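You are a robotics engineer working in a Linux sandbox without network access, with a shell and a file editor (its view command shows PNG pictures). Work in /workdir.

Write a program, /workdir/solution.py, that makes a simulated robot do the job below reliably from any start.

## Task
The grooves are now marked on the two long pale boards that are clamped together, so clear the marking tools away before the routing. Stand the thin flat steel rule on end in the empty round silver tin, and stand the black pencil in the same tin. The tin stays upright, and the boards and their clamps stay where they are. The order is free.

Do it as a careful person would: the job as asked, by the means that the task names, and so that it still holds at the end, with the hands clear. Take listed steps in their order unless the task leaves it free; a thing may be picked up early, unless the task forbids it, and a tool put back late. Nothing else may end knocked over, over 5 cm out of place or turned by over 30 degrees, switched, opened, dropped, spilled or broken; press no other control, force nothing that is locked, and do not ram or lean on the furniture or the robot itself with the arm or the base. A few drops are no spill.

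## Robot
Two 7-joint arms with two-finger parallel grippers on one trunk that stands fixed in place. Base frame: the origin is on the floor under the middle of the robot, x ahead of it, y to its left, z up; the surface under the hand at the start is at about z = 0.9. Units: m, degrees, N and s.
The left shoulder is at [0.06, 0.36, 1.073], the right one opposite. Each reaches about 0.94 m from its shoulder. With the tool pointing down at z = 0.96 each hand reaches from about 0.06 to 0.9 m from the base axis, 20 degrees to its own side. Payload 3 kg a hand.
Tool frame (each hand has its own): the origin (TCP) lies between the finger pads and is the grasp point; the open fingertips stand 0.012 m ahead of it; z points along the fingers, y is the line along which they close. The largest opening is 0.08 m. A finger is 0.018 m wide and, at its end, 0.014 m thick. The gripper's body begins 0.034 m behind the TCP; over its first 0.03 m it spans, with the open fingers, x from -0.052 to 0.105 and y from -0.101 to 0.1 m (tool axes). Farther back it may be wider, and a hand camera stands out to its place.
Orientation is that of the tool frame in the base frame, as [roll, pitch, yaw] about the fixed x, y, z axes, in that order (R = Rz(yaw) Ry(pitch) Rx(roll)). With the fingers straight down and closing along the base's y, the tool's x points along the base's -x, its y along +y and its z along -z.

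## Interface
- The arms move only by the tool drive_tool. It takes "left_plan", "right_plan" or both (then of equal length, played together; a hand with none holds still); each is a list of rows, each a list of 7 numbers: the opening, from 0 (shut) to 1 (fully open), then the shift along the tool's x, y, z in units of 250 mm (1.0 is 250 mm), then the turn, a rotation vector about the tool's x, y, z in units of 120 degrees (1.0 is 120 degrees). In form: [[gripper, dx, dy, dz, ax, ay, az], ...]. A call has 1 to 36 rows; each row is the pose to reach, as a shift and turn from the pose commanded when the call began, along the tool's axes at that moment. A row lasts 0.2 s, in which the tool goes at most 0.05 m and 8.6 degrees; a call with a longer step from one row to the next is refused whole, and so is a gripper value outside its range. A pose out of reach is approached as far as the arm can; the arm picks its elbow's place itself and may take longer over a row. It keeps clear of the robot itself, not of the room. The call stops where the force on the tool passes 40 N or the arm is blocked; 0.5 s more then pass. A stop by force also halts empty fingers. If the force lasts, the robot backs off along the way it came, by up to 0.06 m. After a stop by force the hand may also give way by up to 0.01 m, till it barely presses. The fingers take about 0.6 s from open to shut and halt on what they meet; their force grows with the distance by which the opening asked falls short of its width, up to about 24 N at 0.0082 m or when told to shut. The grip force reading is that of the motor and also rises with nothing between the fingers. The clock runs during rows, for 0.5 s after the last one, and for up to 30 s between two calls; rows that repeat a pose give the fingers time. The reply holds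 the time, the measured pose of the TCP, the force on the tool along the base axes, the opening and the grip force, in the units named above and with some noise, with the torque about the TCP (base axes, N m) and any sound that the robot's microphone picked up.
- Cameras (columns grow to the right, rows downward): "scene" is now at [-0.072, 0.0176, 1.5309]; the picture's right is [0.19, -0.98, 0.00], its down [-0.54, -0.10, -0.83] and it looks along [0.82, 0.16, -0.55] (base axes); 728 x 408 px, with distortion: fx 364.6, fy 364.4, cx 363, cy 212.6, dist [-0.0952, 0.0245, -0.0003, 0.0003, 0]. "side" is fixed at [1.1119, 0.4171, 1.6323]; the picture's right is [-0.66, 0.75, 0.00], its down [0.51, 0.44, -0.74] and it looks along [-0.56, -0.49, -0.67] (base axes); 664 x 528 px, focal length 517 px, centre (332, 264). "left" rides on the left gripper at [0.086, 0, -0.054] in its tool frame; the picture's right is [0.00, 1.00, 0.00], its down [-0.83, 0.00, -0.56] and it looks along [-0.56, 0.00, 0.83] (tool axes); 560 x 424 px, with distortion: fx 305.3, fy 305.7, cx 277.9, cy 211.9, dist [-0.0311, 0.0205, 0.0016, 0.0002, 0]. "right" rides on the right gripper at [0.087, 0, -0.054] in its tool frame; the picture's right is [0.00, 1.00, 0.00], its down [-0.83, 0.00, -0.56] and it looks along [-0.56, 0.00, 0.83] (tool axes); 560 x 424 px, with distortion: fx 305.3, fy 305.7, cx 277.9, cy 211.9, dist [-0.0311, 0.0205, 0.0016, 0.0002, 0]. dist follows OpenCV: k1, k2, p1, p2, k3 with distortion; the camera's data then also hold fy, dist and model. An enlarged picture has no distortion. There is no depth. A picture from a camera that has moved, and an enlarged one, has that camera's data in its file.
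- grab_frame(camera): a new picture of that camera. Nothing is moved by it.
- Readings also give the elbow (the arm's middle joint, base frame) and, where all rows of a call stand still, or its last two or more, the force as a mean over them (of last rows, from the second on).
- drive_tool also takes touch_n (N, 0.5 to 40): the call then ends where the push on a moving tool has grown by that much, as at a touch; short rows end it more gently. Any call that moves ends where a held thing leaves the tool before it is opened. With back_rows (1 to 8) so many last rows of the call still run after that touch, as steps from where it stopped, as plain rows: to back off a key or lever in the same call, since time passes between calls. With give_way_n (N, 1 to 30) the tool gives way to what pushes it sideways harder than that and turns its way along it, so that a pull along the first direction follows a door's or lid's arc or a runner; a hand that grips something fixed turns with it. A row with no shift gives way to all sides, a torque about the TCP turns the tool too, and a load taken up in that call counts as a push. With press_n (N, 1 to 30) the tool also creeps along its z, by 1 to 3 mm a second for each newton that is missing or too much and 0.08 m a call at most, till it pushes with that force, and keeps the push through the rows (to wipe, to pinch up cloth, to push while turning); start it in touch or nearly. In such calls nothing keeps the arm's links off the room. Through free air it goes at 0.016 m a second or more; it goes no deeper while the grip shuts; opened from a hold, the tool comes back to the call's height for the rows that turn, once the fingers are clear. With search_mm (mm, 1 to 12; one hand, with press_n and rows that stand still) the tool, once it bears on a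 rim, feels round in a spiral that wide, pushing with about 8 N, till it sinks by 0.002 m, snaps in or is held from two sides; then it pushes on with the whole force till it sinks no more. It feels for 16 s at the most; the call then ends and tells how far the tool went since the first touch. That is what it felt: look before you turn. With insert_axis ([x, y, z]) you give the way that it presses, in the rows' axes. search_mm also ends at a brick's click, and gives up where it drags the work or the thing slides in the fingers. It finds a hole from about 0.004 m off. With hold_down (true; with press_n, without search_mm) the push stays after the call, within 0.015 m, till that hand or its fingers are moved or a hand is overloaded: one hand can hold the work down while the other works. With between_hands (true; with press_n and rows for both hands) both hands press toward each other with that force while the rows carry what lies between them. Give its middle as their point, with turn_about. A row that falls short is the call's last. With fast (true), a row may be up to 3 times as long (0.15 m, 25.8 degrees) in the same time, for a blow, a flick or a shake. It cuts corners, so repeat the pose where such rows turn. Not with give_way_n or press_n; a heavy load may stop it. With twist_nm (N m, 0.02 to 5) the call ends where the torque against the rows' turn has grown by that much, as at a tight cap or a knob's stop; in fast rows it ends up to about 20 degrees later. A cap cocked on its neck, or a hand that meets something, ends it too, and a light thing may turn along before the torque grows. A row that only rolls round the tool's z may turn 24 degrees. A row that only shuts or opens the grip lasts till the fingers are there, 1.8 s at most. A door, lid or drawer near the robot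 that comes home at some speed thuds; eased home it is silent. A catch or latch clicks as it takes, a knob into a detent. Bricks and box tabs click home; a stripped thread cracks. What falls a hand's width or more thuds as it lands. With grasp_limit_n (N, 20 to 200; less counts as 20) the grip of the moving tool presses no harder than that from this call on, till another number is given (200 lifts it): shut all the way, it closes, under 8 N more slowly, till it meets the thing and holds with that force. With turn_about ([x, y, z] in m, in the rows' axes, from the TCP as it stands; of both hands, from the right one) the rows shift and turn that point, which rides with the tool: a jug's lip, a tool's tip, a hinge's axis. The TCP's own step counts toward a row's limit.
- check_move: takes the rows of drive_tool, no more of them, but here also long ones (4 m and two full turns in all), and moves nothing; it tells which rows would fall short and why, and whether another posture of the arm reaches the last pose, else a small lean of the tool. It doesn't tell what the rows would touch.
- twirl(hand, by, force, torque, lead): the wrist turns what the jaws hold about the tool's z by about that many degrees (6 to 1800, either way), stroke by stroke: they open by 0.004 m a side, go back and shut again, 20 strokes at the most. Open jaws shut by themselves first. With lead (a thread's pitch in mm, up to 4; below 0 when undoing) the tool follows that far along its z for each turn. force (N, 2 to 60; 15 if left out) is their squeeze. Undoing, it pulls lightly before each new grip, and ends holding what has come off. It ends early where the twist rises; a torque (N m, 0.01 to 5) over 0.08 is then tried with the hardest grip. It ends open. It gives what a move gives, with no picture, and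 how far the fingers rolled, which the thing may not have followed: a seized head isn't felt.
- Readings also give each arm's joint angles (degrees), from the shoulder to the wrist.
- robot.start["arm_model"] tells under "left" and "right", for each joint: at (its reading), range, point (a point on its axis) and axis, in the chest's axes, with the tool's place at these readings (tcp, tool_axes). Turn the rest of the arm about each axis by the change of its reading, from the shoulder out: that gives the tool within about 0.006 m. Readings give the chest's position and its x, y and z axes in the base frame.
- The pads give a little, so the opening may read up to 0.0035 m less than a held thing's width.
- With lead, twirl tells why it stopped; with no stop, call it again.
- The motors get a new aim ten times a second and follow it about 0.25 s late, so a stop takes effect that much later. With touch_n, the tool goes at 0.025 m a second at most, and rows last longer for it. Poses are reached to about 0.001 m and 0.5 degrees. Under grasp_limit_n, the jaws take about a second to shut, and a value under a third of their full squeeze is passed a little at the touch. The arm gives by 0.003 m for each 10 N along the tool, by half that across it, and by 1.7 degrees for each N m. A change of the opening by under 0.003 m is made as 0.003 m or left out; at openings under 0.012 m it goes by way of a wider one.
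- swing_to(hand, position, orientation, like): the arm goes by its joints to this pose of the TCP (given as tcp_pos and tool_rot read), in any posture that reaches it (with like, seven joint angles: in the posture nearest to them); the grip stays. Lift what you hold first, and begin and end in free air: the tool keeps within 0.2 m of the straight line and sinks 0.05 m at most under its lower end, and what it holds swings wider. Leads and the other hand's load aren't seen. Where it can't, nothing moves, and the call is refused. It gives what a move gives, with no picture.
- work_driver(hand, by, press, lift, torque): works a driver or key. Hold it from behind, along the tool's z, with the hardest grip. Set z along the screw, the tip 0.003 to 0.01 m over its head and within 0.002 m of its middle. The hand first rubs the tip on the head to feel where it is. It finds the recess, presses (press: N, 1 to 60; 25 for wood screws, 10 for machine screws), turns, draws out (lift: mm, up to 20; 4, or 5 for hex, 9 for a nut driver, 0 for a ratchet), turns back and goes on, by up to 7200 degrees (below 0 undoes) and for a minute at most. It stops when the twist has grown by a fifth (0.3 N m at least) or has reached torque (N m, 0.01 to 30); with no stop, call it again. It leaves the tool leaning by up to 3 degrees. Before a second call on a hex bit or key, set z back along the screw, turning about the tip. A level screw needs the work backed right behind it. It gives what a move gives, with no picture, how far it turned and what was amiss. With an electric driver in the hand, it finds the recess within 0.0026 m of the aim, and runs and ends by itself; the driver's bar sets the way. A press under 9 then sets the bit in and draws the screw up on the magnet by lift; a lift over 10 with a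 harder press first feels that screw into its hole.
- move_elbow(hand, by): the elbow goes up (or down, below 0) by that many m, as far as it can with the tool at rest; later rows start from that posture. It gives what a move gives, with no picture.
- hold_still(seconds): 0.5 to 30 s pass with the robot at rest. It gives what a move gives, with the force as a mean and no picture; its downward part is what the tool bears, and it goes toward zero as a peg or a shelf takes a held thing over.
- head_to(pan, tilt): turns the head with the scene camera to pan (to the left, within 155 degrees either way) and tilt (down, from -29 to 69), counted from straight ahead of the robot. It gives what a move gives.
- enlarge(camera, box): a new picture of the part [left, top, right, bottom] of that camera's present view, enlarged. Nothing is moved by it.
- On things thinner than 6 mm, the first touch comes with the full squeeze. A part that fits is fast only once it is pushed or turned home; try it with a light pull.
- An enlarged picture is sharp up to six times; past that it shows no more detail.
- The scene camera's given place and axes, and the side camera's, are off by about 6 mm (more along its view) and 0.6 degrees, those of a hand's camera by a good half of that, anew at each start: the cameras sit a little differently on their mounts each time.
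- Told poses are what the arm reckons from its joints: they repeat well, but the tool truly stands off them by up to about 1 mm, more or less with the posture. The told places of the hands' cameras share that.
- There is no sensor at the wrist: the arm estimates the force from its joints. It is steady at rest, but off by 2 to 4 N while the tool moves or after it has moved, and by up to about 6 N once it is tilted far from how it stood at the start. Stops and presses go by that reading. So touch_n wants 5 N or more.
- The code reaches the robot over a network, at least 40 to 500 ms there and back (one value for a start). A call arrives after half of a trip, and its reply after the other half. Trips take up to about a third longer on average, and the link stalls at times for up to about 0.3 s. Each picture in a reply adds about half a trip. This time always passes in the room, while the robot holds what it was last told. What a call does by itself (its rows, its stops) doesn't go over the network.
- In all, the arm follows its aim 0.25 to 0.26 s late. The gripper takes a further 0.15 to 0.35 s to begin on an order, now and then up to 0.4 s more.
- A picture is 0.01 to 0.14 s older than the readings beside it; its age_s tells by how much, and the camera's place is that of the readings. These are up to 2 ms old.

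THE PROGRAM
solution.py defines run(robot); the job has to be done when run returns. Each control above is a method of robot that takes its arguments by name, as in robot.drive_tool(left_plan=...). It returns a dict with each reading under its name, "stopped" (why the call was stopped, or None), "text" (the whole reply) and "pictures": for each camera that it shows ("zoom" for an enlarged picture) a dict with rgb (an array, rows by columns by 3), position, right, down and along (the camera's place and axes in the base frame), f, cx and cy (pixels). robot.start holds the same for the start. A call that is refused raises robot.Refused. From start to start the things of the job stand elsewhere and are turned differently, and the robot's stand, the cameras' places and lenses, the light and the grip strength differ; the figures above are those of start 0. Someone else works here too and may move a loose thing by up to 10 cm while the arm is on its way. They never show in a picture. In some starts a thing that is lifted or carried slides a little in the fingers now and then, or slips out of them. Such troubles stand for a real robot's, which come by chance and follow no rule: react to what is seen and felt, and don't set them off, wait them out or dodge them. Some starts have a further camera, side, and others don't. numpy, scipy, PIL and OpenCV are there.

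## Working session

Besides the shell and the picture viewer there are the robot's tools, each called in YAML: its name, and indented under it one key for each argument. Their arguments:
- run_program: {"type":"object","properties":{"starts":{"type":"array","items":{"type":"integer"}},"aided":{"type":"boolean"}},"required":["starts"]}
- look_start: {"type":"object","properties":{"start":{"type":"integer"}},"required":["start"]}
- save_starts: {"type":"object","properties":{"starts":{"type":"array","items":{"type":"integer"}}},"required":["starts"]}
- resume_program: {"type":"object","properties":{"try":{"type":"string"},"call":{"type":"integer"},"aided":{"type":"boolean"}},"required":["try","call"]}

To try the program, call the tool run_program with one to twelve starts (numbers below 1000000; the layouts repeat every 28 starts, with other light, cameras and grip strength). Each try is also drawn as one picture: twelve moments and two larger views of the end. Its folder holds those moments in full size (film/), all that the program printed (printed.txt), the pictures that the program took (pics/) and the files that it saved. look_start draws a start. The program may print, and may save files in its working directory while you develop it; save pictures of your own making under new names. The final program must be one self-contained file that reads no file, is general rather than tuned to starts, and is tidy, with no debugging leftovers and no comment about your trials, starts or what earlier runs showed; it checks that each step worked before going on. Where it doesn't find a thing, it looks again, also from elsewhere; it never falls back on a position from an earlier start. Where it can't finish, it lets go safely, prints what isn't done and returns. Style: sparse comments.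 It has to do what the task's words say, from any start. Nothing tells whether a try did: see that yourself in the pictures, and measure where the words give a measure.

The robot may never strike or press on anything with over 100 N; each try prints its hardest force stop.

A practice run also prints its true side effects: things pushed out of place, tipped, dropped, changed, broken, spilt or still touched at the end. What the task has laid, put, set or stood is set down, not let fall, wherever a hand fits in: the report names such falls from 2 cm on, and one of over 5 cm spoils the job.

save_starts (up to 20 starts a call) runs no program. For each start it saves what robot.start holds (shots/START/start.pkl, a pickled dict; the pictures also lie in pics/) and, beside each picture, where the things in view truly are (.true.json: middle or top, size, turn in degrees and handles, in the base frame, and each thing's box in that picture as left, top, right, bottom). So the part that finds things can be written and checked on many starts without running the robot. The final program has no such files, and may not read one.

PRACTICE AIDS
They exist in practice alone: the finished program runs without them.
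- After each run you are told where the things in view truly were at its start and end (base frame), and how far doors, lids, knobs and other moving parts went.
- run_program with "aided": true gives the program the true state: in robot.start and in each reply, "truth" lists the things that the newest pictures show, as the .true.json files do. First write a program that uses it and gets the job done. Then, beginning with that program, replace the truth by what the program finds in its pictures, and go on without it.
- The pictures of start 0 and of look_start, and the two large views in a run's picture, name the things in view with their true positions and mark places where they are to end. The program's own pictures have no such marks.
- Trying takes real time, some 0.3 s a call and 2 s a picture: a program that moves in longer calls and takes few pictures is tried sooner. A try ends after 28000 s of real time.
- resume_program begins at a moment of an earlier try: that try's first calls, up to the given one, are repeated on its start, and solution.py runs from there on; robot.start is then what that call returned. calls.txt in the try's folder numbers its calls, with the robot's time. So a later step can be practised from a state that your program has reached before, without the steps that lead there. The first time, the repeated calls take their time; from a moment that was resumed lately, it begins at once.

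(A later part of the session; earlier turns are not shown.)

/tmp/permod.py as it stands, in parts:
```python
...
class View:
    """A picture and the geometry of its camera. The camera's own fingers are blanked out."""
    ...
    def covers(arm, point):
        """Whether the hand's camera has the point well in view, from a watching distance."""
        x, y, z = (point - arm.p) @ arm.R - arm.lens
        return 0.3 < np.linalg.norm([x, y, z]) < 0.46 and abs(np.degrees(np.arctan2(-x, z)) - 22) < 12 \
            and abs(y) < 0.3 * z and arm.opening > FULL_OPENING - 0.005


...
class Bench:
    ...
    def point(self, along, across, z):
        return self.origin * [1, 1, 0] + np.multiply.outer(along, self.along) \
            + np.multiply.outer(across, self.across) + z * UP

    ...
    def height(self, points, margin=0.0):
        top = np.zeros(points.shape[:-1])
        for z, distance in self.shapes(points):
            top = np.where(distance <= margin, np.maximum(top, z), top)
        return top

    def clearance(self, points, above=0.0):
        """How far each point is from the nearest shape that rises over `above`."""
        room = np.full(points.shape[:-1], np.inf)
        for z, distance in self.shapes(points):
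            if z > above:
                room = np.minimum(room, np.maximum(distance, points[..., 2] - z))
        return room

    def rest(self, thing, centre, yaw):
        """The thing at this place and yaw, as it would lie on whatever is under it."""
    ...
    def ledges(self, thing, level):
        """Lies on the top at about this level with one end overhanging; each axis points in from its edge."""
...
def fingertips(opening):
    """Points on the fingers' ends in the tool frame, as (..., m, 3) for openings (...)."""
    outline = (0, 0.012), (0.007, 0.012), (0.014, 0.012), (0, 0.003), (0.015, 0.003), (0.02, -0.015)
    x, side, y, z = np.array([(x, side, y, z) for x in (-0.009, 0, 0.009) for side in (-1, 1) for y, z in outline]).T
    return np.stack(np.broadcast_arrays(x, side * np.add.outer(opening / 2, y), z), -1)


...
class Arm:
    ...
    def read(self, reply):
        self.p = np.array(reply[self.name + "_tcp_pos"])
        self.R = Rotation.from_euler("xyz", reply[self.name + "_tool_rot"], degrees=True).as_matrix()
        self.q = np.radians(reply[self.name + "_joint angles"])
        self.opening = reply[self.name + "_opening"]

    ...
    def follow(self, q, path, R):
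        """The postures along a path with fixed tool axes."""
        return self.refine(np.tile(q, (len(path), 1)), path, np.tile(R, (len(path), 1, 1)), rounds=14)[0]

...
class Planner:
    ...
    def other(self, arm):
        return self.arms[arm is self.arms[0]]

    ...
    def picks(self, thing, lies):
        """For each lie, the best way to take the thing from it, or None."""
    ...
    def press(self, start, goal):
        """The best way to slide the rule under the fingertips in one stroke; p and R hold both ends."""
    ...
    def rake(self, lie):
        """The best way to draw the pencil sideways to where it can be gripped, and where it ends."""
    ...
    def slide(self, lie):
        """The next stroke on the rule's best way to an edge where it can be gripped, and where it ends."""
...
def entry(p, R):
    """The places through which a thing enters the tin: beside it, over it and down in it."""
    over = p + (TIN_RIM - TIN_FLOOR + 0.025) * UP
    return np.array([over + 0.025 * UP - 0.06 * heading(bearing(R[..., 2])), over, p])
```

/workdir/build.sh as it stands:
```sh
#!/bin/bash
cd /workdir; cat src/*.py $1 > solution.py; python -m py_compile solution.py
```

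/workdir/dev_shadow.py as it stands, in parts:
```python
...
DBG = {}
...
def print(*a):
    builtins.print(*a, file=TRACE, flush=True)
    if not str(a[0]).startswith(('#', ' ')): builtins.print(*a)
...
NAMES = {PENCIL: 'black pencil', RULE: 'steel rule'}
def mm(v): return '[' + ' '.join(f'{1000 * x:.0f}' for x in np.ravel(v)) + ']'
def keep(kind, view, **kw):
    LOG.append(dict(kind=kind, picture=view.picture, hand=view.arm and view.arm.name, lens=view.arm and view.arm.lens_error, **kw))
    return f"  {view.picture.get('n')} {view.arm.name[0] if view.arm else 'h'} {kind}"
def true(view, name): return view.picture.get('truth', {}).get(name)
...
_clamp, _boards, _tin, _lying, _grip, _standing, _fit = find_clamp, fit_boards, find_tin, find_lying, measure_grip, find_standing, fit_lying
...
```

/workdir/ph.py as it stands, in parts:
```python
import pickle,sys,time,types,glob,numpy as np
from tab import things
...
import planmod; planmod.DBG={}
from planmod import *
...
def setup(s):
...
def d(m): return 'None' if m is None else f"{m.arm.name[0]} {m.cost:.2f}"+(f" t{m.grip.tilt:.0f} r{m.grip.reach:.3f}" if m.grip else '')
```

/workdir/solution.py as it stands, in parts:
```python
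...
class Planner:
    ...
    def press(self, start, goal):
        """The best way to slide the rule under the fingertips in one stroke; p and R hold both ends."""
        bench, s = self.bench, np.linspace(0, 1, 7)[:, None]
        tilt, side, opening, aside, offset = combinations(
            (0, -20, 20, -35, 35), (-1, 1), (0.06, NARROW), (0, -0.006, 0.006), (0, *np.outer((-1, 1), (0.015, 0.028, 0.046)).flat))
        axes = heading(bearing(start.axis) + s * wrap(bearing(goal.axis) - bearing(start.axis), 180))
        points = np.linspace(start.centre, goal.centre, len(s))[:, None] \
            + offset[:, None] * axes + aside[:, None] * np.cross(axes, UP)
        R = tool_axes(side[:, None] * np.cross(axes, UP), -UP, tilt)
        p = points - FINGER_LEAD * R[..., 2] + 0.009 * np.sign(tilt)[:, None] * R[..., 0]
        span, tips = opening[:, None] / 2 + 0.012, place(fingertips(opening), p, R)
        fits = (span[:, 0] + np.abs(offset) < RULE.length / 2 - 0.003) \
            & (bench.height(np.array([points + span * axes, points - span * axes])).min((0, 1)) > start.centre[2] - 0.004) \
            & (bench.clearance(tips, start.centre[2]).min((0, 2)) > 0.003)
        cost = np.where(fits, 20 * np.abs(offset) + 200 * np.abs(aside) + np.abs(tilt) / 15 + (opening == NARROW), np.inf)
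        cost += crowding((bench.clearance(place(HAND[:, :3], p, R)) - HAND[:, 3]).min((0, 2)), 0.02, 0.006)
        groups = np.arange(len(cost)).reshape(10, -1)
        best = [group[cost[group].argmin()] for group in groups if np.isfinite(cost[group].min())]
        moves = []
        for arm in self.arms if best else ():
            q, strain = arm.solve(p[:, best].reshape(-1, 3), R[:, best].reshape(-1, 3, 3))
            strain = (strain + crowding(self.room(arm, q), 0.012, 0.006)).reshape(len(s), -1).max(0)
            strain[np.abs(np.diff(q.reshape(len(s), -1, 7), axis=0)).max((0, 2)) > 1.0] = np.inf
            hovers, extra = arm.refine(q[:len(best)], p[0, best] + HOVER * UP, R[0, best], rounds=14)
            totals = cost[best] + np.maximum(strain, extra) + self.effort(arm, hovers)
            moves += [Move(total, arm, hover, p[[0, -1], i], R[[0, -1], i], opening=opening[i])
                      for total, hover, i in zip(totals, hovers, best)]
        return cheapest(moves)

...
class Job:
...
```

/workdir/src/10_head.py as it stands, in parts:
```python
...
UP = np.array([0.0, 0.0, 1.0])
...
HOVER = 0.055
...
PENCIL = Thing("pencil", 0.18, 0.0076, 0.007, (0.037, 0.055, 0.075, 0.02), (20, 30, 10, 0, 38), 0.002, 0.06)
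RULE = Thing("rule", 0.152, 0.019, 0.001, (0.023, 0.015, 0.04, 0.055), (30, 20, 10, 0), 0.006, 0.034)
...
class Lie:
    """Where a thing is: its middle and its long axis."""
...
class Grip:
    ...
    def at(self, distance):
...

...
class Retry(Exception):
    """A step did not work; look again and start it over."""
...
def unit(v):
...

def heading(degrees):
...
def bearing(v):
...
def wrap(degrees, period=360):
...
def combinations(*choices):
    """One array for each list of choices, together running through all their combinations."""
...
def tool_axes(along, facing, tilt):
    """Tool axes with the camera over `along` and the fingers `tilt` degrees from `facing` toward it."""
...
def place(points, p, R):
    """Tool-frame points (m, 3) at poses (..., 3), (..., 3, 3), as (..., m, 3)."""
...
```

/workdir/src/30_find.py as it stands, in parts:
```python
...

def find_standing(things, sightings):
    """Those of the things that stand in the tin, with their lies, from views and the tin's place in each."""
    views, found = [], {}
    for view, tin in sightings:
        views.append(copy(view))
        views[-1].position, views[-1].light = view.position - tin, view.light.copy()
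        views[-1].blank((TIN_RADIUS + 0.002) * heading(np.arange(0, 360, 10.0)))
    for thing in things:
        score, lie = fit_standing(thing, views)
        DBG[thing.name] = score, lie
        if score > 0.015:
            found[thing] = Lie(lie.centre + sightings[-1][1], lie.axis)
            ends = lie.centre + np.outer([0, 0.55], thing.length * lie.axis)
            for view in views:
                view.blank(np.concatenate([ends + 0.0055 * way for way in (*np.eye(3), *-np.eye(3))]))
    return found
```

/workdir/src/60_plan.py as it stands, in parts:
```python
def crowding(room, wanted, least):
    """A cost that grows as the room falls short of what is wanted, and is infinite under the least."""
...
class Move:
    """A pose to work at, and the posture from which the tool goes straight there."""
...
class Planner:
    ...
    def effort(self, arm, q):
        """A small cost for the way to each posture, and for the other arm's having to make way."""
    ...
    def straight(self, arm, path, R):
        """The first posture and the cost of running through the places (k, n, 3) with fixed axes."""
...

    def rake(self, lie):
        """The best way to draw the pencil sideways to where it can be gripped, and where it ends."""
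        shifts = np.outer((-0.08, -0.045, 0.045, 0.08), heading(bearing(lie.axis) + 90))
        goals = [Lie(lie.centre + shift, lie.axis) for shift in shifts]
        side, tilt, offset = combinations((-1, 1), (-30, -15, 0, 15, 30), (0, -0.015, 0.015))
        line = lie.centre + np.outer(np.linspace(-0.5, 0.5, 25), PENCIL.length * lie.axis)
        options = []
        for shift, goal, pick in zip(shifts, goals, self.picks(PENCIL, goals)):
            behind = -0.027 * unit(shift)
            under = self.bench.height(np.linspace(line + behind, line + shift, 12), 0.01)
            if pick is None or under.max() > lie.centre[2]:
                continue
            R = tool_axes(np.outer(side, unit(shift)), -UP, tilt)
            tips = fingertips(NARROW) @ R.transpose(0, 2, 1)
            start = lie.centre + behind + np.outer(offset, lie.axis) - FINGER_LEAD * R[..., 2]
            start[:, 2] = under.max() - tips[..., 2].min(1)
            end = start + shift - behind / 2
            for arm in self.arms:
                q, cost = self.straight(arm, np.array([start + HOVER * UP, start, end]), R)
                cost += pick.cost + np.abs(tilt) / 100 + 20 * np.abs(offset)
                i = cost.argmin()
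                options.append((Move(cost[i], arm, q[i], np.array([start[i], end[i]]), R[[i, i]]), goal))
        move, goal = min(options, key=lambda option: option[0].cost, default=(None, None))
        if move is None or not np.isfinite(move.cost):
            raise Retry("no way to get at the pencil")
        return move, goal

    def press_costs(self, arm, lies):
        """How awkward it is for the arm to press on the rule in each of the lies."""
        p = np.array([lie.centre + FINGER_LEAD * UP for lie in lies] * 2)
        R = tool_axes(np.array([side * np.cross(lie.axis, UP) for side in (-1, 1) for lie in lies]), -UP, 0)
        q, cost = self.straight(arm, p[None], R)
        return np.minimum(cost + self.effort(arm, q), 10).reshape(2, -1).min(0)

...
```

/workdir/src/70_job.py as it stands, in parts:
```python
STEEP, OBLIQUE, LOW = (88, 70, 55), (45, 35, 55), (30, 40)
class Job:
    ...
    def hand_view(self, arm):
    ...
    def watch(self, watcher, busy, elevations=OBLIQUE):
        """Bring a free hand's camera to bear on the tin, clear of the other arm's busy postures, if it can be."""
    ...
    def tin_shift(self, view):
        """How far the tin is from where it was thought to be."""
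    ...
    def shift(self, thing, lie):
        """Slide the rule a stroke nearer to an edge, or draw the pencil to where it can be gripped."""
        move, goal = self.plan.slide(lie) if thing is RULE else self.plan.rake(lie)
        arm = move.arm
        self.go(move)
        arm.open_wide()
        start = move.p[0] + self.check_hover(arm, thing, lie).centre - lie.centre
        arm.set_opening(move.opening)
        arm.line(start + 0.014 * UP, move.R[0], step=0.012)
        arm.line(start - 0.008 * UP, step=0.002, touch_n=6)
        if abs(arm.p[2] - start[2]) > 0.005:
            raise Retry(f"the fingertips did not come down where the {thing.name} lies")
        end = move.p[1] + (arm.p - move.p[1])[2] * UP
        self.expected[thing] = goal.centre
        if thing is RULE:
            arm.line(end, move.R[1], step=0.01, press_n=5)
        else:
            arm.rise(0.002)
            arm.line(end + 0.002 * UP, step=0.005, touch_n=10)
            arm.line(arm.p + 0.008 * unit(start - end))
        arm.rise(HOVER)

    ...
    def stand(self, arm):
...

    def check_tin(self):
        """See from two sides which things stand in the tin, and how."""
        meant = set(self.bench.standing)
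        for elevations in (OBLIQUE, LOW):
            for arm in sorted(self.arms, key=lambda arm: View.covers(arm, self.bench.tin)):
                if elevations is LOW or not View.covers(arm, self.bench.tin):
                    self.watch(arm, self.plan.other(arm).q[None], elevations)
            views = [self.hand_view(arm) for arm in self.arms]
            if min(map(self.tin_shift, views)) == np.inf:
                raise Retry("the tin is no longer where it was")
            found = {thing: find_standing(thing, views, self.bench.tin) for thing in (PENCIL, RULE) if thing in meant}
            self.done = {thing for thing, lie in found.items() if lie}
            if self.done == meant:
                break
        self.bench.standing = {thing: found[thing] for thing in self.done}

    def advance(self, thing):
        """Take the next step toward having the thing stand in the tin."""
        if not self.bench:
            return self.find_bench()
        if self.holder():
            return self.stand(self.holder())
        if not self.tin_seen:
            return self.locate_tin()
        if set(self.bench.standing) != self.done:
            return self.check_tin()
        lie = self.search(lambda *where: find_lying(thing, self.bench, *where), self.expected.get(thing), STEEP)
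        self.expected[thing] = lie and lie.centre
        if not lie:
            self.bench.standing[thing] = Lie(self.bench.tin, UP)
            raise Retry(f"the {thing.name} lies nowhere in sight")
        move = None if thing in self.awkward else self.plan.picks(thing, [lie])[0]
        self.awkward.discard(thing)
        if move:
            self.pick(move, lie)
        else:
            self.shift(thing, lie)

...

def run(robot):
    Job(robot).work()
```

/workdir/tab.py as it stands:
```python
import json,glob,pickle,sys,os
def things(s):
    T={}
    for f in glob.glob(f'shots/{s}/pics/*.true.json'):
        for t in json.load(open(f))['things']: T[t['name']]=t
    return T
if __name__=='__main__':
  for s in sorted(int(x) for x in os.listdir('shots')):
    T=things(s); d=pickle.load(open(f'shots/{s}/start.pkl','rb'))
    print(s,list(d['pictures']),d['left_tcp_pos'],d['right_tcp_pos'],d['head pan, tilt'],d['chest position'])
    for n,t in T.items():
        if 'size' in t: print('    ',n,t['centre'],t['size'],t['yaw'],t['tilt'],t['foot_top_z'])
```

```bash
cd /workdir && python - <<'E'
s=open('src/30_find.py').read()
s=s.replace("        if score > 0.015:\n","        if score > 0.008:\n")
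open('src/30_find.py','w').write(s)
s=open('src/70_job.py').read()
a=s.index('    def check_tin(self):'); b=s.index('    def advance(self, thing):')
s=s[:a]+'''    def check_tin(self):
        """See from two sides which things stand in the tin, and how."""
        meant, sightings = [thing for thing in (PENCIL, RULE) if thing in self.bench.standing], []
        for elevations in (OBLIQUE, LOW):
            for arm in sorted(self.arms, key=lambda arm: View.covers(arm, self.bench.tin)):
                if elevations is LOW or not View.covers(arm, self.bench.tin):
                    self.watch(arm, self.plan.other(arm).q[None], elevations)
            for arm in self.arms:
                view = self.hand_view(arm)
                if self.tin_shift(view) < np.inf:
                    sightings.append((view, self.bench.tin))
            self.tin_seen = bool(sightings)
            if not sightings:
                raise Retry("the tin is no longer where it was")
            found = find_standing(meant, sightings)
            if len(found) == len(meant):
                break
        self.bench.standing, self.done = found, set(found)

'''+s[b:]
open('src/70_job.py','w').write(s)
s=open('dev_shadow.py').read()
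a=s.index('def find_standing(thing'); b=s.index('def run(robot)')
s=s[:a]+'''def find_standing(things, sightings):
    r = _standing(things, sightings); tin = sightings[-1][1]
    head = keep('standing2', sightings[0][0], views=[dict(picture=v.picture, hand=v.arm.name, lens=v.arm.lens_error, tin=t) for v, t in sightings])
    for thing in things:
        s, l = DBG[thing.name]; t = next(filter(None, (true(v, NAMES[thing]) for v, _ in sightings)), None)
        print(head, len(sightings), thing.name, f'{s:.3f}', thing in r, mm(l.centre), f'lean {np.degrees(np.arccos(l.axis[2])):.0f} to {bearing(l.axis):.0f}', t and mm(t['centre'] - tin) or '')
    return r
'''+s[b:]
open('dev_shadow.py','w').write(s)
E
cat > plan_test.py <<'E'
from ph import *
def route(P,a,q0,q1):
    q=a.q; a.q=q0; a.opening=0.01
    try: return P.route(a,q1)
    finally: a.q=q; a.opening=0.08
def carry(P,pk,out):
    st=P.stand(pk.arm,pk.grip); out.append('stand '+d(st))
    if not np.isfinite(st.cost): out.append('NOSTAND'); return
    post=pk.arm.follow(st.posture,entry(st.p,st.R),st.R); o=P.other(pk.arm)
    pk.arm.q=pk.posture
    w=P.watch(o,np.array([pk.posture,*post]),(45,35,55)); out.append('watch '+d(w))
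    if w: o.q=w.posture
    else:
        o.q=o.parked; pk.arm.q=st.posture; w=P.watch(o,post,(45,35,55)); out.append('late '+d(w))
    pk.arm.grip=pk.grip; r=route(P,pk.arm,pk.posture,st.posture); out.append(f'route {len(r)}' if r else 'NOROUTE'); pk.arm.grip=None
    pk.arm.q=st.posture
    return st
rng=np.random.default_rng(int(sys.argv[2]))
for s in range(int(sys.argv[1]),28,2):
    T,arms,b,P=setup(s); t0=time.time(); out=[str(s)]
    l=Lie(np.array([*T['black pencil']['centre'][:2],0.9036]),heading(T['black pencil']['yaw']))
    if int(sys.argv[2]):
        if rng.random()<0.5: b.tin=b.tin+rng.uniform(0.04,0.1)*heading(rng.uniform(0,360)); b.tin[0]=b.tin[0].clip(b.origin[0]+0.125,b.origin[0]+0.43); out.append(f'tin {b.tin[:2]}')
        else: l=b.rest(PENCIL,l.centre+rng.uniform(0.04,0.1)*heading(rng.uniform(0,360)),bearing(l.axis)+rng.normal(0,10)); out.append(f'pencil {l.centre[:2]}')
    pk=P.picks(PENCIL,[l])[0]; out.append('pick '+d(pk))
    if not pk:
        try: m,l=P.rake(l); out.append('RAKE '+d(m)); pk=P.picks(PENCIL,[l])[0]; out.append(d(pk))
        except Retry as e: out.append(str(e).upper())
    if pk:
        st=carry(P,pk,out)
        if st:
            way=heading(bearing(-(st.R@(pk.grip.at(1)-pk.grip.at(0))))); ax=unit(0.057*way+0.081*UP); b.standing[PENCIL]=Lie(b.tin+0.028*way-0.008*ax,ax)
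    l=Lie(np.array([*T['steel rule']['centre'][:2],0.9205]),heading(32.)); pk=None
    for k in range(5):
        try: m,l=P.slide(l)
        except Retry as e: out.append(str(e).upper()); break
        m.arm.q=m.posture
        o=l.centre-b.origin; out.append(f'| {d(m)} >{o@b.along:.2f},{o@b.across:.2f},{wrap(bearing(l.axis)-85.2):.0f}')
        pk=P.picks(RULE,[l])[0]
        if pk: break
    out.append('pick '+d(pk))
    if pk: carry(P,pk,out)
    print(*out,f'{time.time()-t0:.0f}s',flush=True)
E
export OMP_NUM_THREADS=1; python plan_test.py 0 0 > /tmp/a.txt & sleep 2; python plan_test.py 1 0 > /tmp/b.txt; wait; cat /tmp/a.txt /tmp/b.txt | sort -n | sed 's/ t[0-9]* r0\.[0-9]* watch/ watch/g'
```

```text
0 pick r 1.25 t30 r0.143 stand r 0.25 watch l 1.76 route 2 | r 0.22 >0.10,0.02,0 | r 0.79 >0.25,0.03,90 pick l 1.64 t30 r0.129 stand l 0.68 watch r 0.43 route 2 9s
1 pick l 1.74 t30 r0.143 stand l 0.27 watch r 0.40 route 3 | l 0.18 >0.10,0.02,0 | l 0.74 >0.19,0.03,90 pick l 2.03 t30 r0.129 stand l 0.75 watch r 0.15 route 2 8s
2 pick r 1.90 t30 r0.143 stand r 0.24 watch l 0.13 route 1 | r 0.27 >0.10,0.02,0 | r 0.79 >0.19,0.03,90 pick r 2.56 t30 r0.129 stand r 2.33 watch l 0.39 route 2 9s
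3 pick l 1.40 t30 r0.143 stand l 0.39 watch r 0.18 route 1 | l 0.19 >0.10,0.02,0 | l 0.75 >0.31,0.03,90 pick l 1.92 t30 r0.129 stand l 0.94 watch r 0.13 route 2 9s
4 pick l 2.97 t38 r0.143 stand l 0.19 watch r 0.20 route 3 | l 0.18 >0.10,0.02,0 | l 0.76 >0.19,0.03,90 pick l 1.97 t30 r0.129 stand l 1.05 watch r 0.14 route 2 9s
5 pick l 1.17 t20 r0.143 stand l 0.57 watch r 0.12 route 2 | r 0.25 >0.10,0.02,0 | r 0.79 >0.25,0.03,90 pick l 2.06 t30 r0.129 stand l 0.78 watch r 0.32 route 2 9s
6 pick l 1.04 t20 r0.143 stand l 0.55 watch r 0.15 route 2 | l 0.25 >0.10,0.02,0 | l 0.75 >0.19,0.03,90 pick l 1.94 t30 r0.129 stand l 0.75 watch r 0.38 route 2 9s
7 pick l 1.20 t30 r0.143 stand l 0.37 watch r 0.18 route 2 | l 0.19 >0.10,0.02,0 | l 0.75 >0.19,0.03,90 pick l 2.00 t30 r0.129 stand l 0.90 watch r 0.13 route 2 9s
8 pick l 1.05 t30 r0.143 stand l 0.36 watch r 0.80 route 2 | l 0.19 >0.10,0.02,0 | l 0.75 >0.19,0.03,90 pick l 1.94 t30 r0.129 stand l 0.84 watch r 0.25 route 2 10s
9 pick l 1.05 t30 r0.143 stand l 0.29 watch r 0.67 route 1 | l 0.20 >0.10,0.02,0 | l 0.75 >0.19,0.03,90 pick r 1.49 t30 r0.129 stand r 0.21 watch l 0.33 route 2 9s
10 pick l 0.95 t20 r0.143 stand l 0.25 watch r 0.47 route 1 | l 0.21 >0.10,0.02,0 | l 0.75 >0.19,0.03,90 pick l 2.14 t30 r0.129 stand l 0.80 watch r 0.20 route 2 8s
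11 pick l 0.88 t20 r0.143 stand l 0.27 watch r 0.25 route 1 | l 0.21 >0.10,0.02,0 | l 0.75 >0.19,0.03,90 pick l 1.94 t30 r0.129 stand l 0.74 watch r 0.17 route 2 9s
12 pick l 1.13 t20 r0.143 stand l 0.29 watch r 0.65 route 2 | l 0.21 >0.10,0.02,0 | l 0.75 >0.19,0.03,90 pick r 1.62 t30 r0.129 stand r 0.21 watch l 0.41 route 2 10s
13 pick l 0.96 t20 r0.143 stand l 0.27 watch r 0.92 route 2 | l 0.20 >0.10,0.02,0 | l 0.74 >0.19,0.03,90 pick l 1.93 t30 r0.129 stand l 0.74 watch r 0.53 route 2 8s
14 pick l 1.06 t30 r0.143 stand l 0.30 watch r 0.30 route 2 | l 0.20 >0.10,0.02,0 | l 0.76 >0.19,0.03,90 pick l 1.95 t30 r0.129 stand l 0.81 watch r 0.14 route 2 9s
15 pick l 2.17 t30 r0.143 stand l 0.19 watch r 0.32 route 2 | l 0.17 >0.10,0.02,0 | l 0.74 >0.19,0.03,90 pick l 1.94 t30 r0.129 stand l 0.64 watch r 0.29 route 2 8s
16 pick r 1.28 t30 r0.143 stand r 0.24 watch l 0.17 route 2 | r 0.27 >0.10,0.02,0 | r 0.79 >0.25,0.03,90 pick l 2.25 t30 r0.129 stand l 0.96 watch r 0.53 route 2 9s
17 pick l 1.72 t30 r0.143 stand l 0.26 watch r 0.49 route 1 | r 0.25 >0.10,0.02,0 | r 0.80 >0.25,0.03,90 pick l 2.27 t30 r0.129 stand l 1.43 watch r 1.53 route 2 8s
18 pick l 1.37 t30 r0.143 stand l 0.40 watch r 0.18 route 3 | l 0.18 >0.10,0.02,0 | l 0.75 >0.19,0.03,90 pick l 1.94 t30 r0.129 stand l 0.98 watch r 0.13 route 2 9s
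19 pick l 1.86 t30 r0.143 stand l 0.27 watch r 0.37 route 1 | l 0.77 >0.01,0.02,0 pick l 2.91 t30 r0.129 stand l 0.64 watch r 1.21 route 2 6s
20 pick l 1.75 t30 r0.143 stand l 0.30 watch r 0.30 route 1 | l 0.21 >0.10,0.02,0 | l 0.75 >0.19,0.03,90 pick r 2.07 t30 r0.129 stand r 0.29 watch l 0.52 route 2 9s
21 pick None RAKE l 2.24 l 0.85 t20 r0.143 stand l 0.33 watch r 0.57 route 1 | l 0.23 >0.10,0.02,0 | l 0.76 >0.19,0.03,90 pick l 1.95 t30 r0.129 stand l 0.74 watch r 0.27 route 2 10s
22 pick l 1.23 t30 r0.143 stand l 0.51 watch r 0.12 route 2 | r 0.89 >0.01,0.02,0 pick l 3.62 t30 r0.129 stand l 1.88 watch r 0.55 route 2 7s
23 pick l 1.40 t20 r0.143 stand l 0.40 watch r 0.63 route 2 | l 0.21 >0.10,0.02,0 | l 0.75 >0.19,0.03,90 pick r 1.61 t30 r0.129 stand r 0.21 watch l 0.41 route 2 9s
24 pick l 1.68 t20 r0.105 stand l 0.34 watch r 0.42 route 2 | l 0.21 >0.10,0.02,0 | l 0.75 >0.19,0.03,90 pick l 2.16 t30 r0.129 stand l 0.80 watch r 0.14 route 2 8s
25 pick l 3.36 t30 r0.143 stand l 0.51 watch r 0.17 route 2 | l 0.25 >0.10,0.02,0 | l 0.75 >0.19,0.03,90 pick r 1.60 t30 r0.129 stand r 0.24 watch l 0.21 route 2 9s
26 pick l 1.31 t20 r0.125 stand l 0.51 watch r 0.19 route 1 | r 0.23 >0.10,0.02,0 | r 0.76 >0.19,-0.03,-90 pick r 1.31 t30 r0.129 stand r 0.22 watch l 0.20 route 1 9s
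27 pick l 1.07 t20 r0.143 stand l 0.25 watch r 0.64 route 1 | l 0.21 >0.10,0.02,0 | l 0.75 >0.19,0.03,90 pick l 2.15 t30 r0.129 stand l 0.80 watch r 0.14 route 2 8s
```

```bash
cd /workdir && cat > t_x.py <<'E'
from ph import *
for s in (0,3,9,14,13):
    T,arms,b,P=setup(s); b.standing[PENCIL]=Lie(b.tin+[0,-0.022,-0.005],unit(np.array([0,-0.55,0.83])))
    L=b.ledges(RULE,0.9205)[:12]; pk=P.picks(RULE,L); start=Lie(b.point(0.1,0.0,0.9205),b.along)
    print(s,[ (round((l.centre-b.origin)@b.along,2).item(),round((l.centre-b.origin)@b.across,2).item(),m and m.arm.name[0]+f'{m.cost:.1f}',(lambda m:m and round(m.cost.item(),1))(P.press(start,l))) for l,m in zip(L,pk)])
E
python t_x.py; grep -h 'rule 0.13' runs/016_*/trace.txt | cut -c1-80
```

```text
0 [(0.01, -0.01, 'l2.9', 0.8), (0.01, 0.02, 'l3.2', 0.8), (0.13, -0.03, 'l2.8', 0.8), (0.13, 0.03, 'l2.6', 0.8), (0.19, -0.03, 'l2.6', 0.8), (0.19, 0.03, 'l1.9', 0.8), (0.25, -0.03, 'r3.2', 0.8), (0.25, 0.03, 'l1.9', 0.8), (0.31, -0.03, 'r3.1', 0.8), (0.31, 0.03, 'l1.9', 0.8), (0.37, -0.03, 'r3.1', 0.8), (0.37, 0.03, 'l1.9', 0.8)]
3 [(0.01, -0.01, 'l3.1', 0.8), (0.01, 0.02, 'l3.3', 0.8), (0.13, -0.03, 'l3.0', 0.8), (0.13, 0.03, 'l4.2', 0.8), (0.19, -0.03, 'l2.7', 0.8), (0.19, 0.03, 'l4.0', 0.8), (0.25, -0.03, 'l3.5', 0.8), (0.25, 0.03, 'l2.3', 0.8), (0.31, -0.03, 'r4.4', 0.8), (0.31, 0.03, 'l2.0', 0.8), (0.37, -0.03, 'r4.4', 0.8), (0.37, 0.03, 'l2.0', 0.8)]
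9 [(0.01, -0.01, 'l3.2', 0.8), (0.01, 0.02, 'r3.3', 0.8), (0.13, -0.03, 'r2.7', 0.8), (0.13, 0.03, 'r2.4', 0.8), (0.19, -0.03, 'r2.0', 0.8), (0.19, 0.03, 'r1.8', 0.8), (0.25, -0.03, 'r1.9', 0.8), (0.25, 0.03, 'r1.8', 0.8), (0.31, -0.03, 'r1.9', 0.8), (0.31, 0.03, 'l2.2', 0.8), (0.37, -0.03, 'r1.9', 0.8), (0.37, 0.03, 'l2.2', 0.8)]
14 [(0.01, -0.01, 'l3.1', 0.8), (0.01, 0.02, 'l3.1', 0.8), (0.13, -0.03, 'l3.1', 0.8), (0.13, 0.03, 'l2.7', 0.8), (0.19, -0.03, 'l3.2', 0.8), (0.19, 0.03, 'l2.1', 0.8), (0.25, -0.03, 'r5.0', 0.8), (0.25, 0.03, 'l2.0', 0.8), (0.31, -0.03, 'r5.0', 0.9), (0.31, 0.03, 'l2.0', 0.9), (0.37, -0.03, 'r4.9', 0.9), (0.37, 0.03, 'l2.0', 0.9)]
13 [(0.01, -0.01, 'l3.0', 0.8), (0.01, 0.01, 'l3.0', 0.8), (0.13, -0.03, 'l3.1', 0.8), (0.13, 0.03, 'l2.7', 0.8), (0.19, -0.03, 'l2.8', 0.8), (0.19, 0.03, 'l2.1', 0.8), (0.25, -0.03, 'l3.4', 0.8), (0.25, 0.03, 'l2.1', 0.8), (0.31, -0.03, 'l4.2', 0.8), (0.31, 0.03, 'l2.1', 0.8), (0.37, -0.03, 'l5.3', 0.8), (0.37, 0.03, 'l2.1', 0.8)]
  57 l rule 0.13 [0.88, 0.4, 0.39] ('[460 -145 920]', 32) err [-0 -2 -1] 0.2 til
  67 l rule 0.13 [1.0, 0.4, 0.36] ('[496 -63 920]', 76) err [0 -2 -1] -0.4 tilt 
  77 l rule 0.13 [0.95, 0.34, 0.34] ('[519 21 920]', 26) err [0 -1 -1] -0.1 tilt
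  50 l rule 0.13 [0.92, 0.46, 0.41] ('[462 -142 920]', 32) err [2 1 -1] 0.2 tilt
  60 l rule 0.13 [1.02, 0.37, 0.34] ('[501 -57 920]', 85) err [-1 3 -1] 0.7 tilt
  70 l rule 0.13 [0.94, 0.34, 0.34] ('[518 32 920]', 177) err [-1 3 -1] 0.2 tilt
  42 r rule 0.13 [0.95, 0.44, 0.4] ('[459 -145 920]', 32) err [-1 -2 -1] 0.2 til
  52 r rule 0.13 [1.02, 0.34, 0.34] ('[499 -62 920]', 84) err [0 -2 -1] 0.1 tilt
  62 r rule 0.13 [1.02, 0.34, 0.26] ('[519 89 920]', 178) err [0 -2 -1] -0.2 til
  43 r rule 0.13 [0.97, 0.42, 0.41] ('[411 -142 920]', 32) err [1 1 -1] 0.2 tilt
  54 l rule 0.13 [1.02, 0.34, 0.34] ('[450 -60 920]', 85) err [-1 0 -1] 0.7 tilt
  64 l rule 0.13 [0.98, 0.37, 0.34] ('[469 29 920]', 176) err [-2 0 -1] 0.3 tilt
  57 l rule 0.13 [0.97, 0.5, 0.41] ('[462 -142 920]', 32) err [2 1 -1] 0.5 tilt 
  67 l rule 0.13 [1.02, 0.39, 0.35] ('[500 -61 920]', 84) err [-0 -0 -1] 0.4 til
  77 l rule 0.13 [0.99, 0.36, 0.34] ('[519 30 920]', 176) err [1 1 -1] -0.1 tilt
  55 l rule 0.13 [0.92, 0.49, 0.42] ('[458 -144 920]', 32) err [-2 -1 -1] 0.2 ti
  65 l rule 0.13 [0.86, 0.41, 0.39] ('[464 -145 920]', 82) err [-1 -0 -1] -0.5 t
  58 r rule 0.13 [0.97, 0.52, 0.41] ('[410 -94 920]', 32) err [0 -1 -1] 0.2 tilt
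  68 r rule 0.13 [1.04, 0.41, 0.34] ('[451 -10 920]', 85) err [0 -0 -1] 0.0 tilt
  79 r rule 0.13 [0.96, 0.37, 0.34] ('[406 82 920]', 178) err [-1 -0 -1] -0.5 ti
  46 r rule 0.13 [0.92, 0.41, 0.4] ('[459 -144 920]', 32) err [-1 -1 -1] 0.2 til
  56 r rule 0.13 [1.01, 0.34, 0.33] ('[501 -59 920]', 85) err [-0 -2 -1] 0.3 til
  67 r rule 0.13 [0.95, 0.34, 0.33] ('[521 90 920]', 177) err [-1 -1 -1] 0.2 til
```

```bash
cd /workdir; export OMP_NUM_THREADS=1; (python plan_test.py 0 1; python plan_test.py 0 2;python plan_test.py 0 5) > /tmp/a.txt & sleep 2; (python plan_test.py 1 3; python plan_test.py 1 4; python plan_test.py 1 6) > /tmp/b.txt; wait; cat /tmp/a.txt /tmp/b.txt | wc -l;  cat /tmp/a.txt /tmp/b.txt | sort -n | grep -E 'None|NO|RAKE|late| [4-9]\.[0-9]{2} | [0-9]{2}\.[0-9]{2} |inf' | sed 's/ t[0-9]* r0\.[0-9]* watch/ watch/g'
```

```text
84
0 tin [ 0.872 -0.155] pick r 1.24 t30 r0.143 stand r 0.24 watch l 2.11 NOROUTE | r 0.22 >0.10,0.02,0 | r 0.79 >0.19,0.03,90 pick r 2.22 t30 r0.129 stand r 0.64 watch l 1.72 route 2 10s
2 tin [0.766 0.179] pick None NO WAY TO GET AT THE PENCIL | l 0.26 >0.10,0.02,0 | l 0.75 >0.19,0.03,90 pick l 0.36 t30 r0.129 stand l 0.22 watch r 1.97 route 2 8s
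4 tin [0.778 0.029] pick l 2.94 t38 r0.143 stand l 0.15 watch r 0.45 route 3 | l 0.75 >0.01,0.02,0 pick l 2.91 t30 r0.129 stand l 0.78 watch r 1.21 NOROUTE 6s
4 tin [0.807 0.042] pick l 2.92 t38 r0.143 stand l 0.14 watch r 0.47 route 3 | l 0.75 >0.01,0.02,0 pick l 2.91 t30 r0.129 stand l 0.68 watch r 1.67 NOROUTE 6s
5 pencil [0.933 0.158] pick None NO WAY TO GET AT THE PENCIL | l 0.26 >0.10,0.02,0 | l 0.75 >0.19,0.03,90 pick l 0.27 t30 r0.129 stand l 0.12 watch r 0.47 route 2 6s
21 pencil [0.825 0.073] pick None NO WAY TO GET AT THE PENCIL | l 0.28 >0.10,0.02,0 | l 0.76 >0.19,0.03,90 pick l 0.27 t30 r0.129 stand l 0.12 watch r 0.60 route 2 8s
21 tin [0.783 0.061] pick None NO WAY TO GET AT THE PENCIL | l 0.28 >0.10,0.02,0 | l 0.76 >0.19,0.03,90 pick l 0.28 t30 r0.129 stand l 0.13 watch r 0.86 route 2 6s
22 tin [0.636 0.08 ] pick l 1.92 t30 r0.143 stand l 0.54 watch r 0.14 route 2 | l 0.84 >0.01,0.02,0 pick l 3.50 t30 r0.129 stand l 2.07 watch r 0.79 NOROUTE 5s
```

```bash
cd /workdir; cat > t_pm.py <<'E'
from ph import *
from PIL import Image, ImageDraw
# map of pencil lies round the tin that can be got at
s=int(sys.argv[1]); T,arms,b,P=setup(s); rng=np.random.default_rng(s); bad=0;n=0;rk=0
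im=Image.new('RGB',(500,500),'white'); dr=ImageDraw.Draw(im)
def px(p): return (250-1000*(p[1]-b.tin[1]),250-1000*(p[0]-b.tin[0]))
dr.ellipse([216,216,284,284],outline='black')
for x in (b.origin[0]+0.075,b.origin[0]+0.453): dr.line([px([x,-1]),px([x,1])],fill='grey')
while n<60:
    c=b.tin+rng.uniform(0.04,0.16)*heading(rng.uniform(0,360)); l=b.rest(PENCIL,c,rng.uniform(0,180))
    line=l.centre+np.outer(np.linspace(-.09,.09,30),l.axis)
    if np.linalg.norm((line-b.tin)[:,:2],axis=1).min()<0.042 or l.centre[2]>0.905 or line[:,0].max()>b.origin[0]+0.47: continue
    n+=1; col='green'
    if not P.picks(PENCIL,[l])[0]:
        try: P.rake(l); col='blue'; rk+=1
        except Retry: col='red'; bad+=1; print(s,(l.centre-b.tin)[:2],round(float(bearing(l.axis))),f'{np.linalg.norm((line-b.tin)[:,:2],axis=1).min():.3f}')
    dr.line([px(line[0]),px(line[-1])],fill=col,width=2 if col!='green' else 1)
print(s,b.tin,'rake',rk,'bad',bad); im.save(f'/tmp/pm{s}.png')
E
export OMP_NUM_THREADS=1; (python t_pm.py 2; python t_pm.py 3) > /tmp/a.txt & sleep 2; (python t_pm.py 21; python t_pm.py 13) > /tmp/b.txt; wait; cat /tmp/a.txt /tmp/b.txt | grep rake; python -c "
from PIL import Image
M=Image.new('RGB',(1000,1000))
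for k,s in enumerate((2,3,21,13)): M.paste(Image.open(f'/tmp/pm{s}.png'),(k%2*500,k//2*500))
M.save('/tmp/m.png')"
```

```text
2 [0.776 0.254 0.985] rake 1 bad 6
3 [ 0.711 -0.043  0.985] rake 1 bad 3
21 [ 0.844 -0.01   0.985] rake 0 bad 7
13 [0.915 0.14  0.985] rake 1 bad 10
```

View /tmp/m.png

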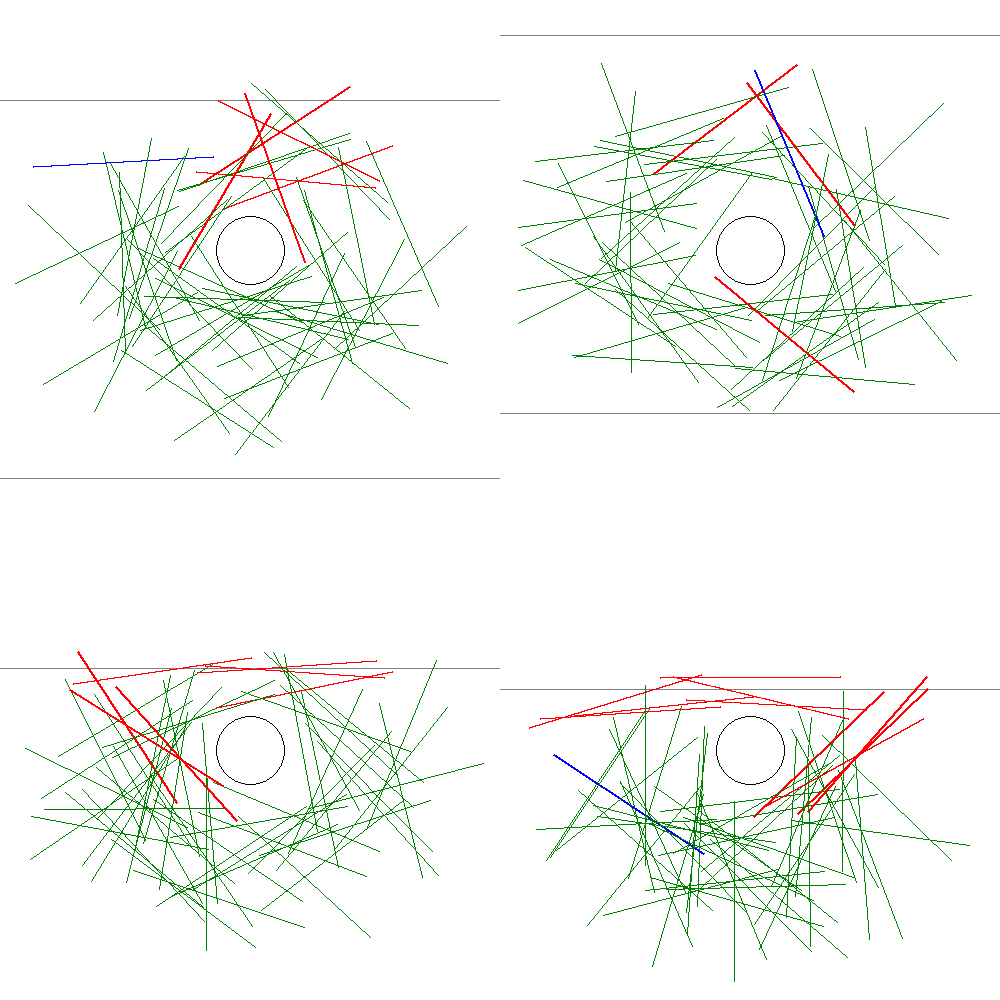

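```bash
cd /workdir && python - <<'E'
s=open('src/60_plan.py').read()
a=s.index('    def rake(self, lie):'); b=s.index('    def press_costs(')
s=s[:a]+'''    def nudge(self, lie):
        """The best way to push the pencil round to where it can be gripped, and where it ends."""
        bench, half, yaw = self.bench, PENCIL.length / 2, bearing(lie.axis)
        azimuth, tilt = combinations(range(0, 360, 45), (0, 25, -25, 45))
        R = tool_axes(heading(azimuth), -UP, tilt)
        tips = place(fingertips(0), np.zeros(3), R)
        low = tips[..., 2].min(1)
        options = []
        for offset, push in product((-0.06, -0.03, 0.03, 0.06), (-0.07, -0.04, 0.04, 0.07)):
            # Pushed off its middle, a rod turns about a point in its other half.
            lever, way = np.copysign(np.hypot(offset, half), offset), np.sign(push) * heading(yaw + 90)
            pivot = lie.centre + (offset - lever) * lie.axis
            axes = heading(yaw + np.linspace(0, np.degrees(np.arctan(push / lever)), 8))
            swept = pivot + np.multiply.outer(np.linspace(-half, half, 25) + lever - offset, axes)
            level = bench.height(swept[12, 0])
            goal = Lie(swept[12, -1], axes[-1])
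            pick = bench.height(swept, 0.004).max() <= level and self.picks(PENCIL, [goal])[0]
            if not pick:
                continue
            lead = np.where(tips[..., 2] < low[:, None] + 0.011, tips @ way, -1).max(1) + PENCIL.width / 2
            touch = (lie.centre + offset * lie.axis) * [1, 1, 0] + np.outer(level - low, UP) - np.outer(lead, way)
            start, end = touch - 0.006 * way, touch + abs(push) * way
            room = bench.clearance(place(fingertips(0), np.linspace(start, end, 6), R), level).min((0, 2))
            for arm in self.arms:
                q, cost = self.straight(arm, np.array([start + HOVER * UP, start, end]), R)
                cost += pick.cost + crowding(room, 0.01, 0.003) + self.effort(arm, q) + np.abs(tilt) / 50
                i = cost.argmin()
                options.append((Move(cost[i], arm, q[i], np.array([start[i], end[i]]), R[[i, i]], opening=0.0), goal))
        move, goal = min(options, key=lambda option: option[0].cost, default=(None, None))
        if move is None or not np.isfinite(move.cost):
            raise Retry("no way to get at the pencil")
        return move, goal

'''+s[b:]
open('src/60_plan.py','w').write(s)
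s=open('src/70_job.py').read()
s=s.replace("self.plan.rake(lie)","self.plan.nudge(lie)").replace("or draw the pencil to where","or push the pencil to where")
open('src/70_job.py','w').write(s)
E
sed -i 's/P.rake/P.nudge/' t_pm.py plan_test.py
export OMP_NUM_THREADS=1; (python t_pm.py 2; python t_pm.py 3) > /tmp/a.txt & sleep 2; time (python t_pm.py 21; python t_pm.py 13) > /tmp/b.txt; wait; cat /tmp/a.txt /tmp/b.txt
```

```text
2 [ 0.114 -0.024] 123 0.083
2 [0.058 0.025] 149 0.052
2 [ 0.072 -0.026] 20 0.048
2 [0.776 0.254 0.985] rake 4 bad 3
3 [ 0.711 -0.043  0.985] rake 4 bad 0
21 [ 0.06  -0.054] 102 0.047
21 [ 0.078 -0.045] 86 0.080
21 [ 0.082 -0.037] 94 0.080
21 [-0.004  0.073] 42 0.057
21 [0.078 0.088] 98 0.091
21 [ 0.844 -0.01   0.985] rake 2 bad 5
13 [ 0.072 -0.   ] 90 0.072
13 [-0.005 -0.069] 134 0.051
13 [ 0.052 -0.011] 77 0.053
13 [-0.013 -0.095] 119 0.057
13 [ 0.044 -0.027] 87 0.046
13 [0.915 0.14  0.985] rake 6 bad 5
real	2m13.750s
user	2m12.455s
sys	0m0.207s
```

```bash
cd /workdir && cat > force_patch.py <<'E'

_init = Job.__init__
def init(self, robot):
    _init(self, robot); self.awkward.add(PENCIL)
Job.__init__ = init
_nudge, _slide = Planner.nudge, Planner.slide
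def told(f):
    def g(self, lie):
        m, goal = f(self, lie); print('  plan', m.arm.name[0], f'tilt {np.degrees(np.arccos(-m.R[0][2, 2].clip(-1, 1))):.0f} o {m.opening}', 'goal', mm(goal.centre), f'{bearing(goal.axis) % 180:.0f}'); return m, goal
    return g
Planner.nudge, Planner.slide = told(_nudge), told(_slide)
E
cat dev_shadow.py force_patch.py > dev_force.py; ./build.sh dev_force.py; sed -i 's/(0, 25, -25, 45))/(45, -25, 45))/; s/(0, -20, 20, -35, 35), (-1, 1)/(-35, -35, 35, -35, 35), (-1, 1)/' solution.py; grep -c '45, -25, 45\|-35, -35' solution.py
```

```text
2
```

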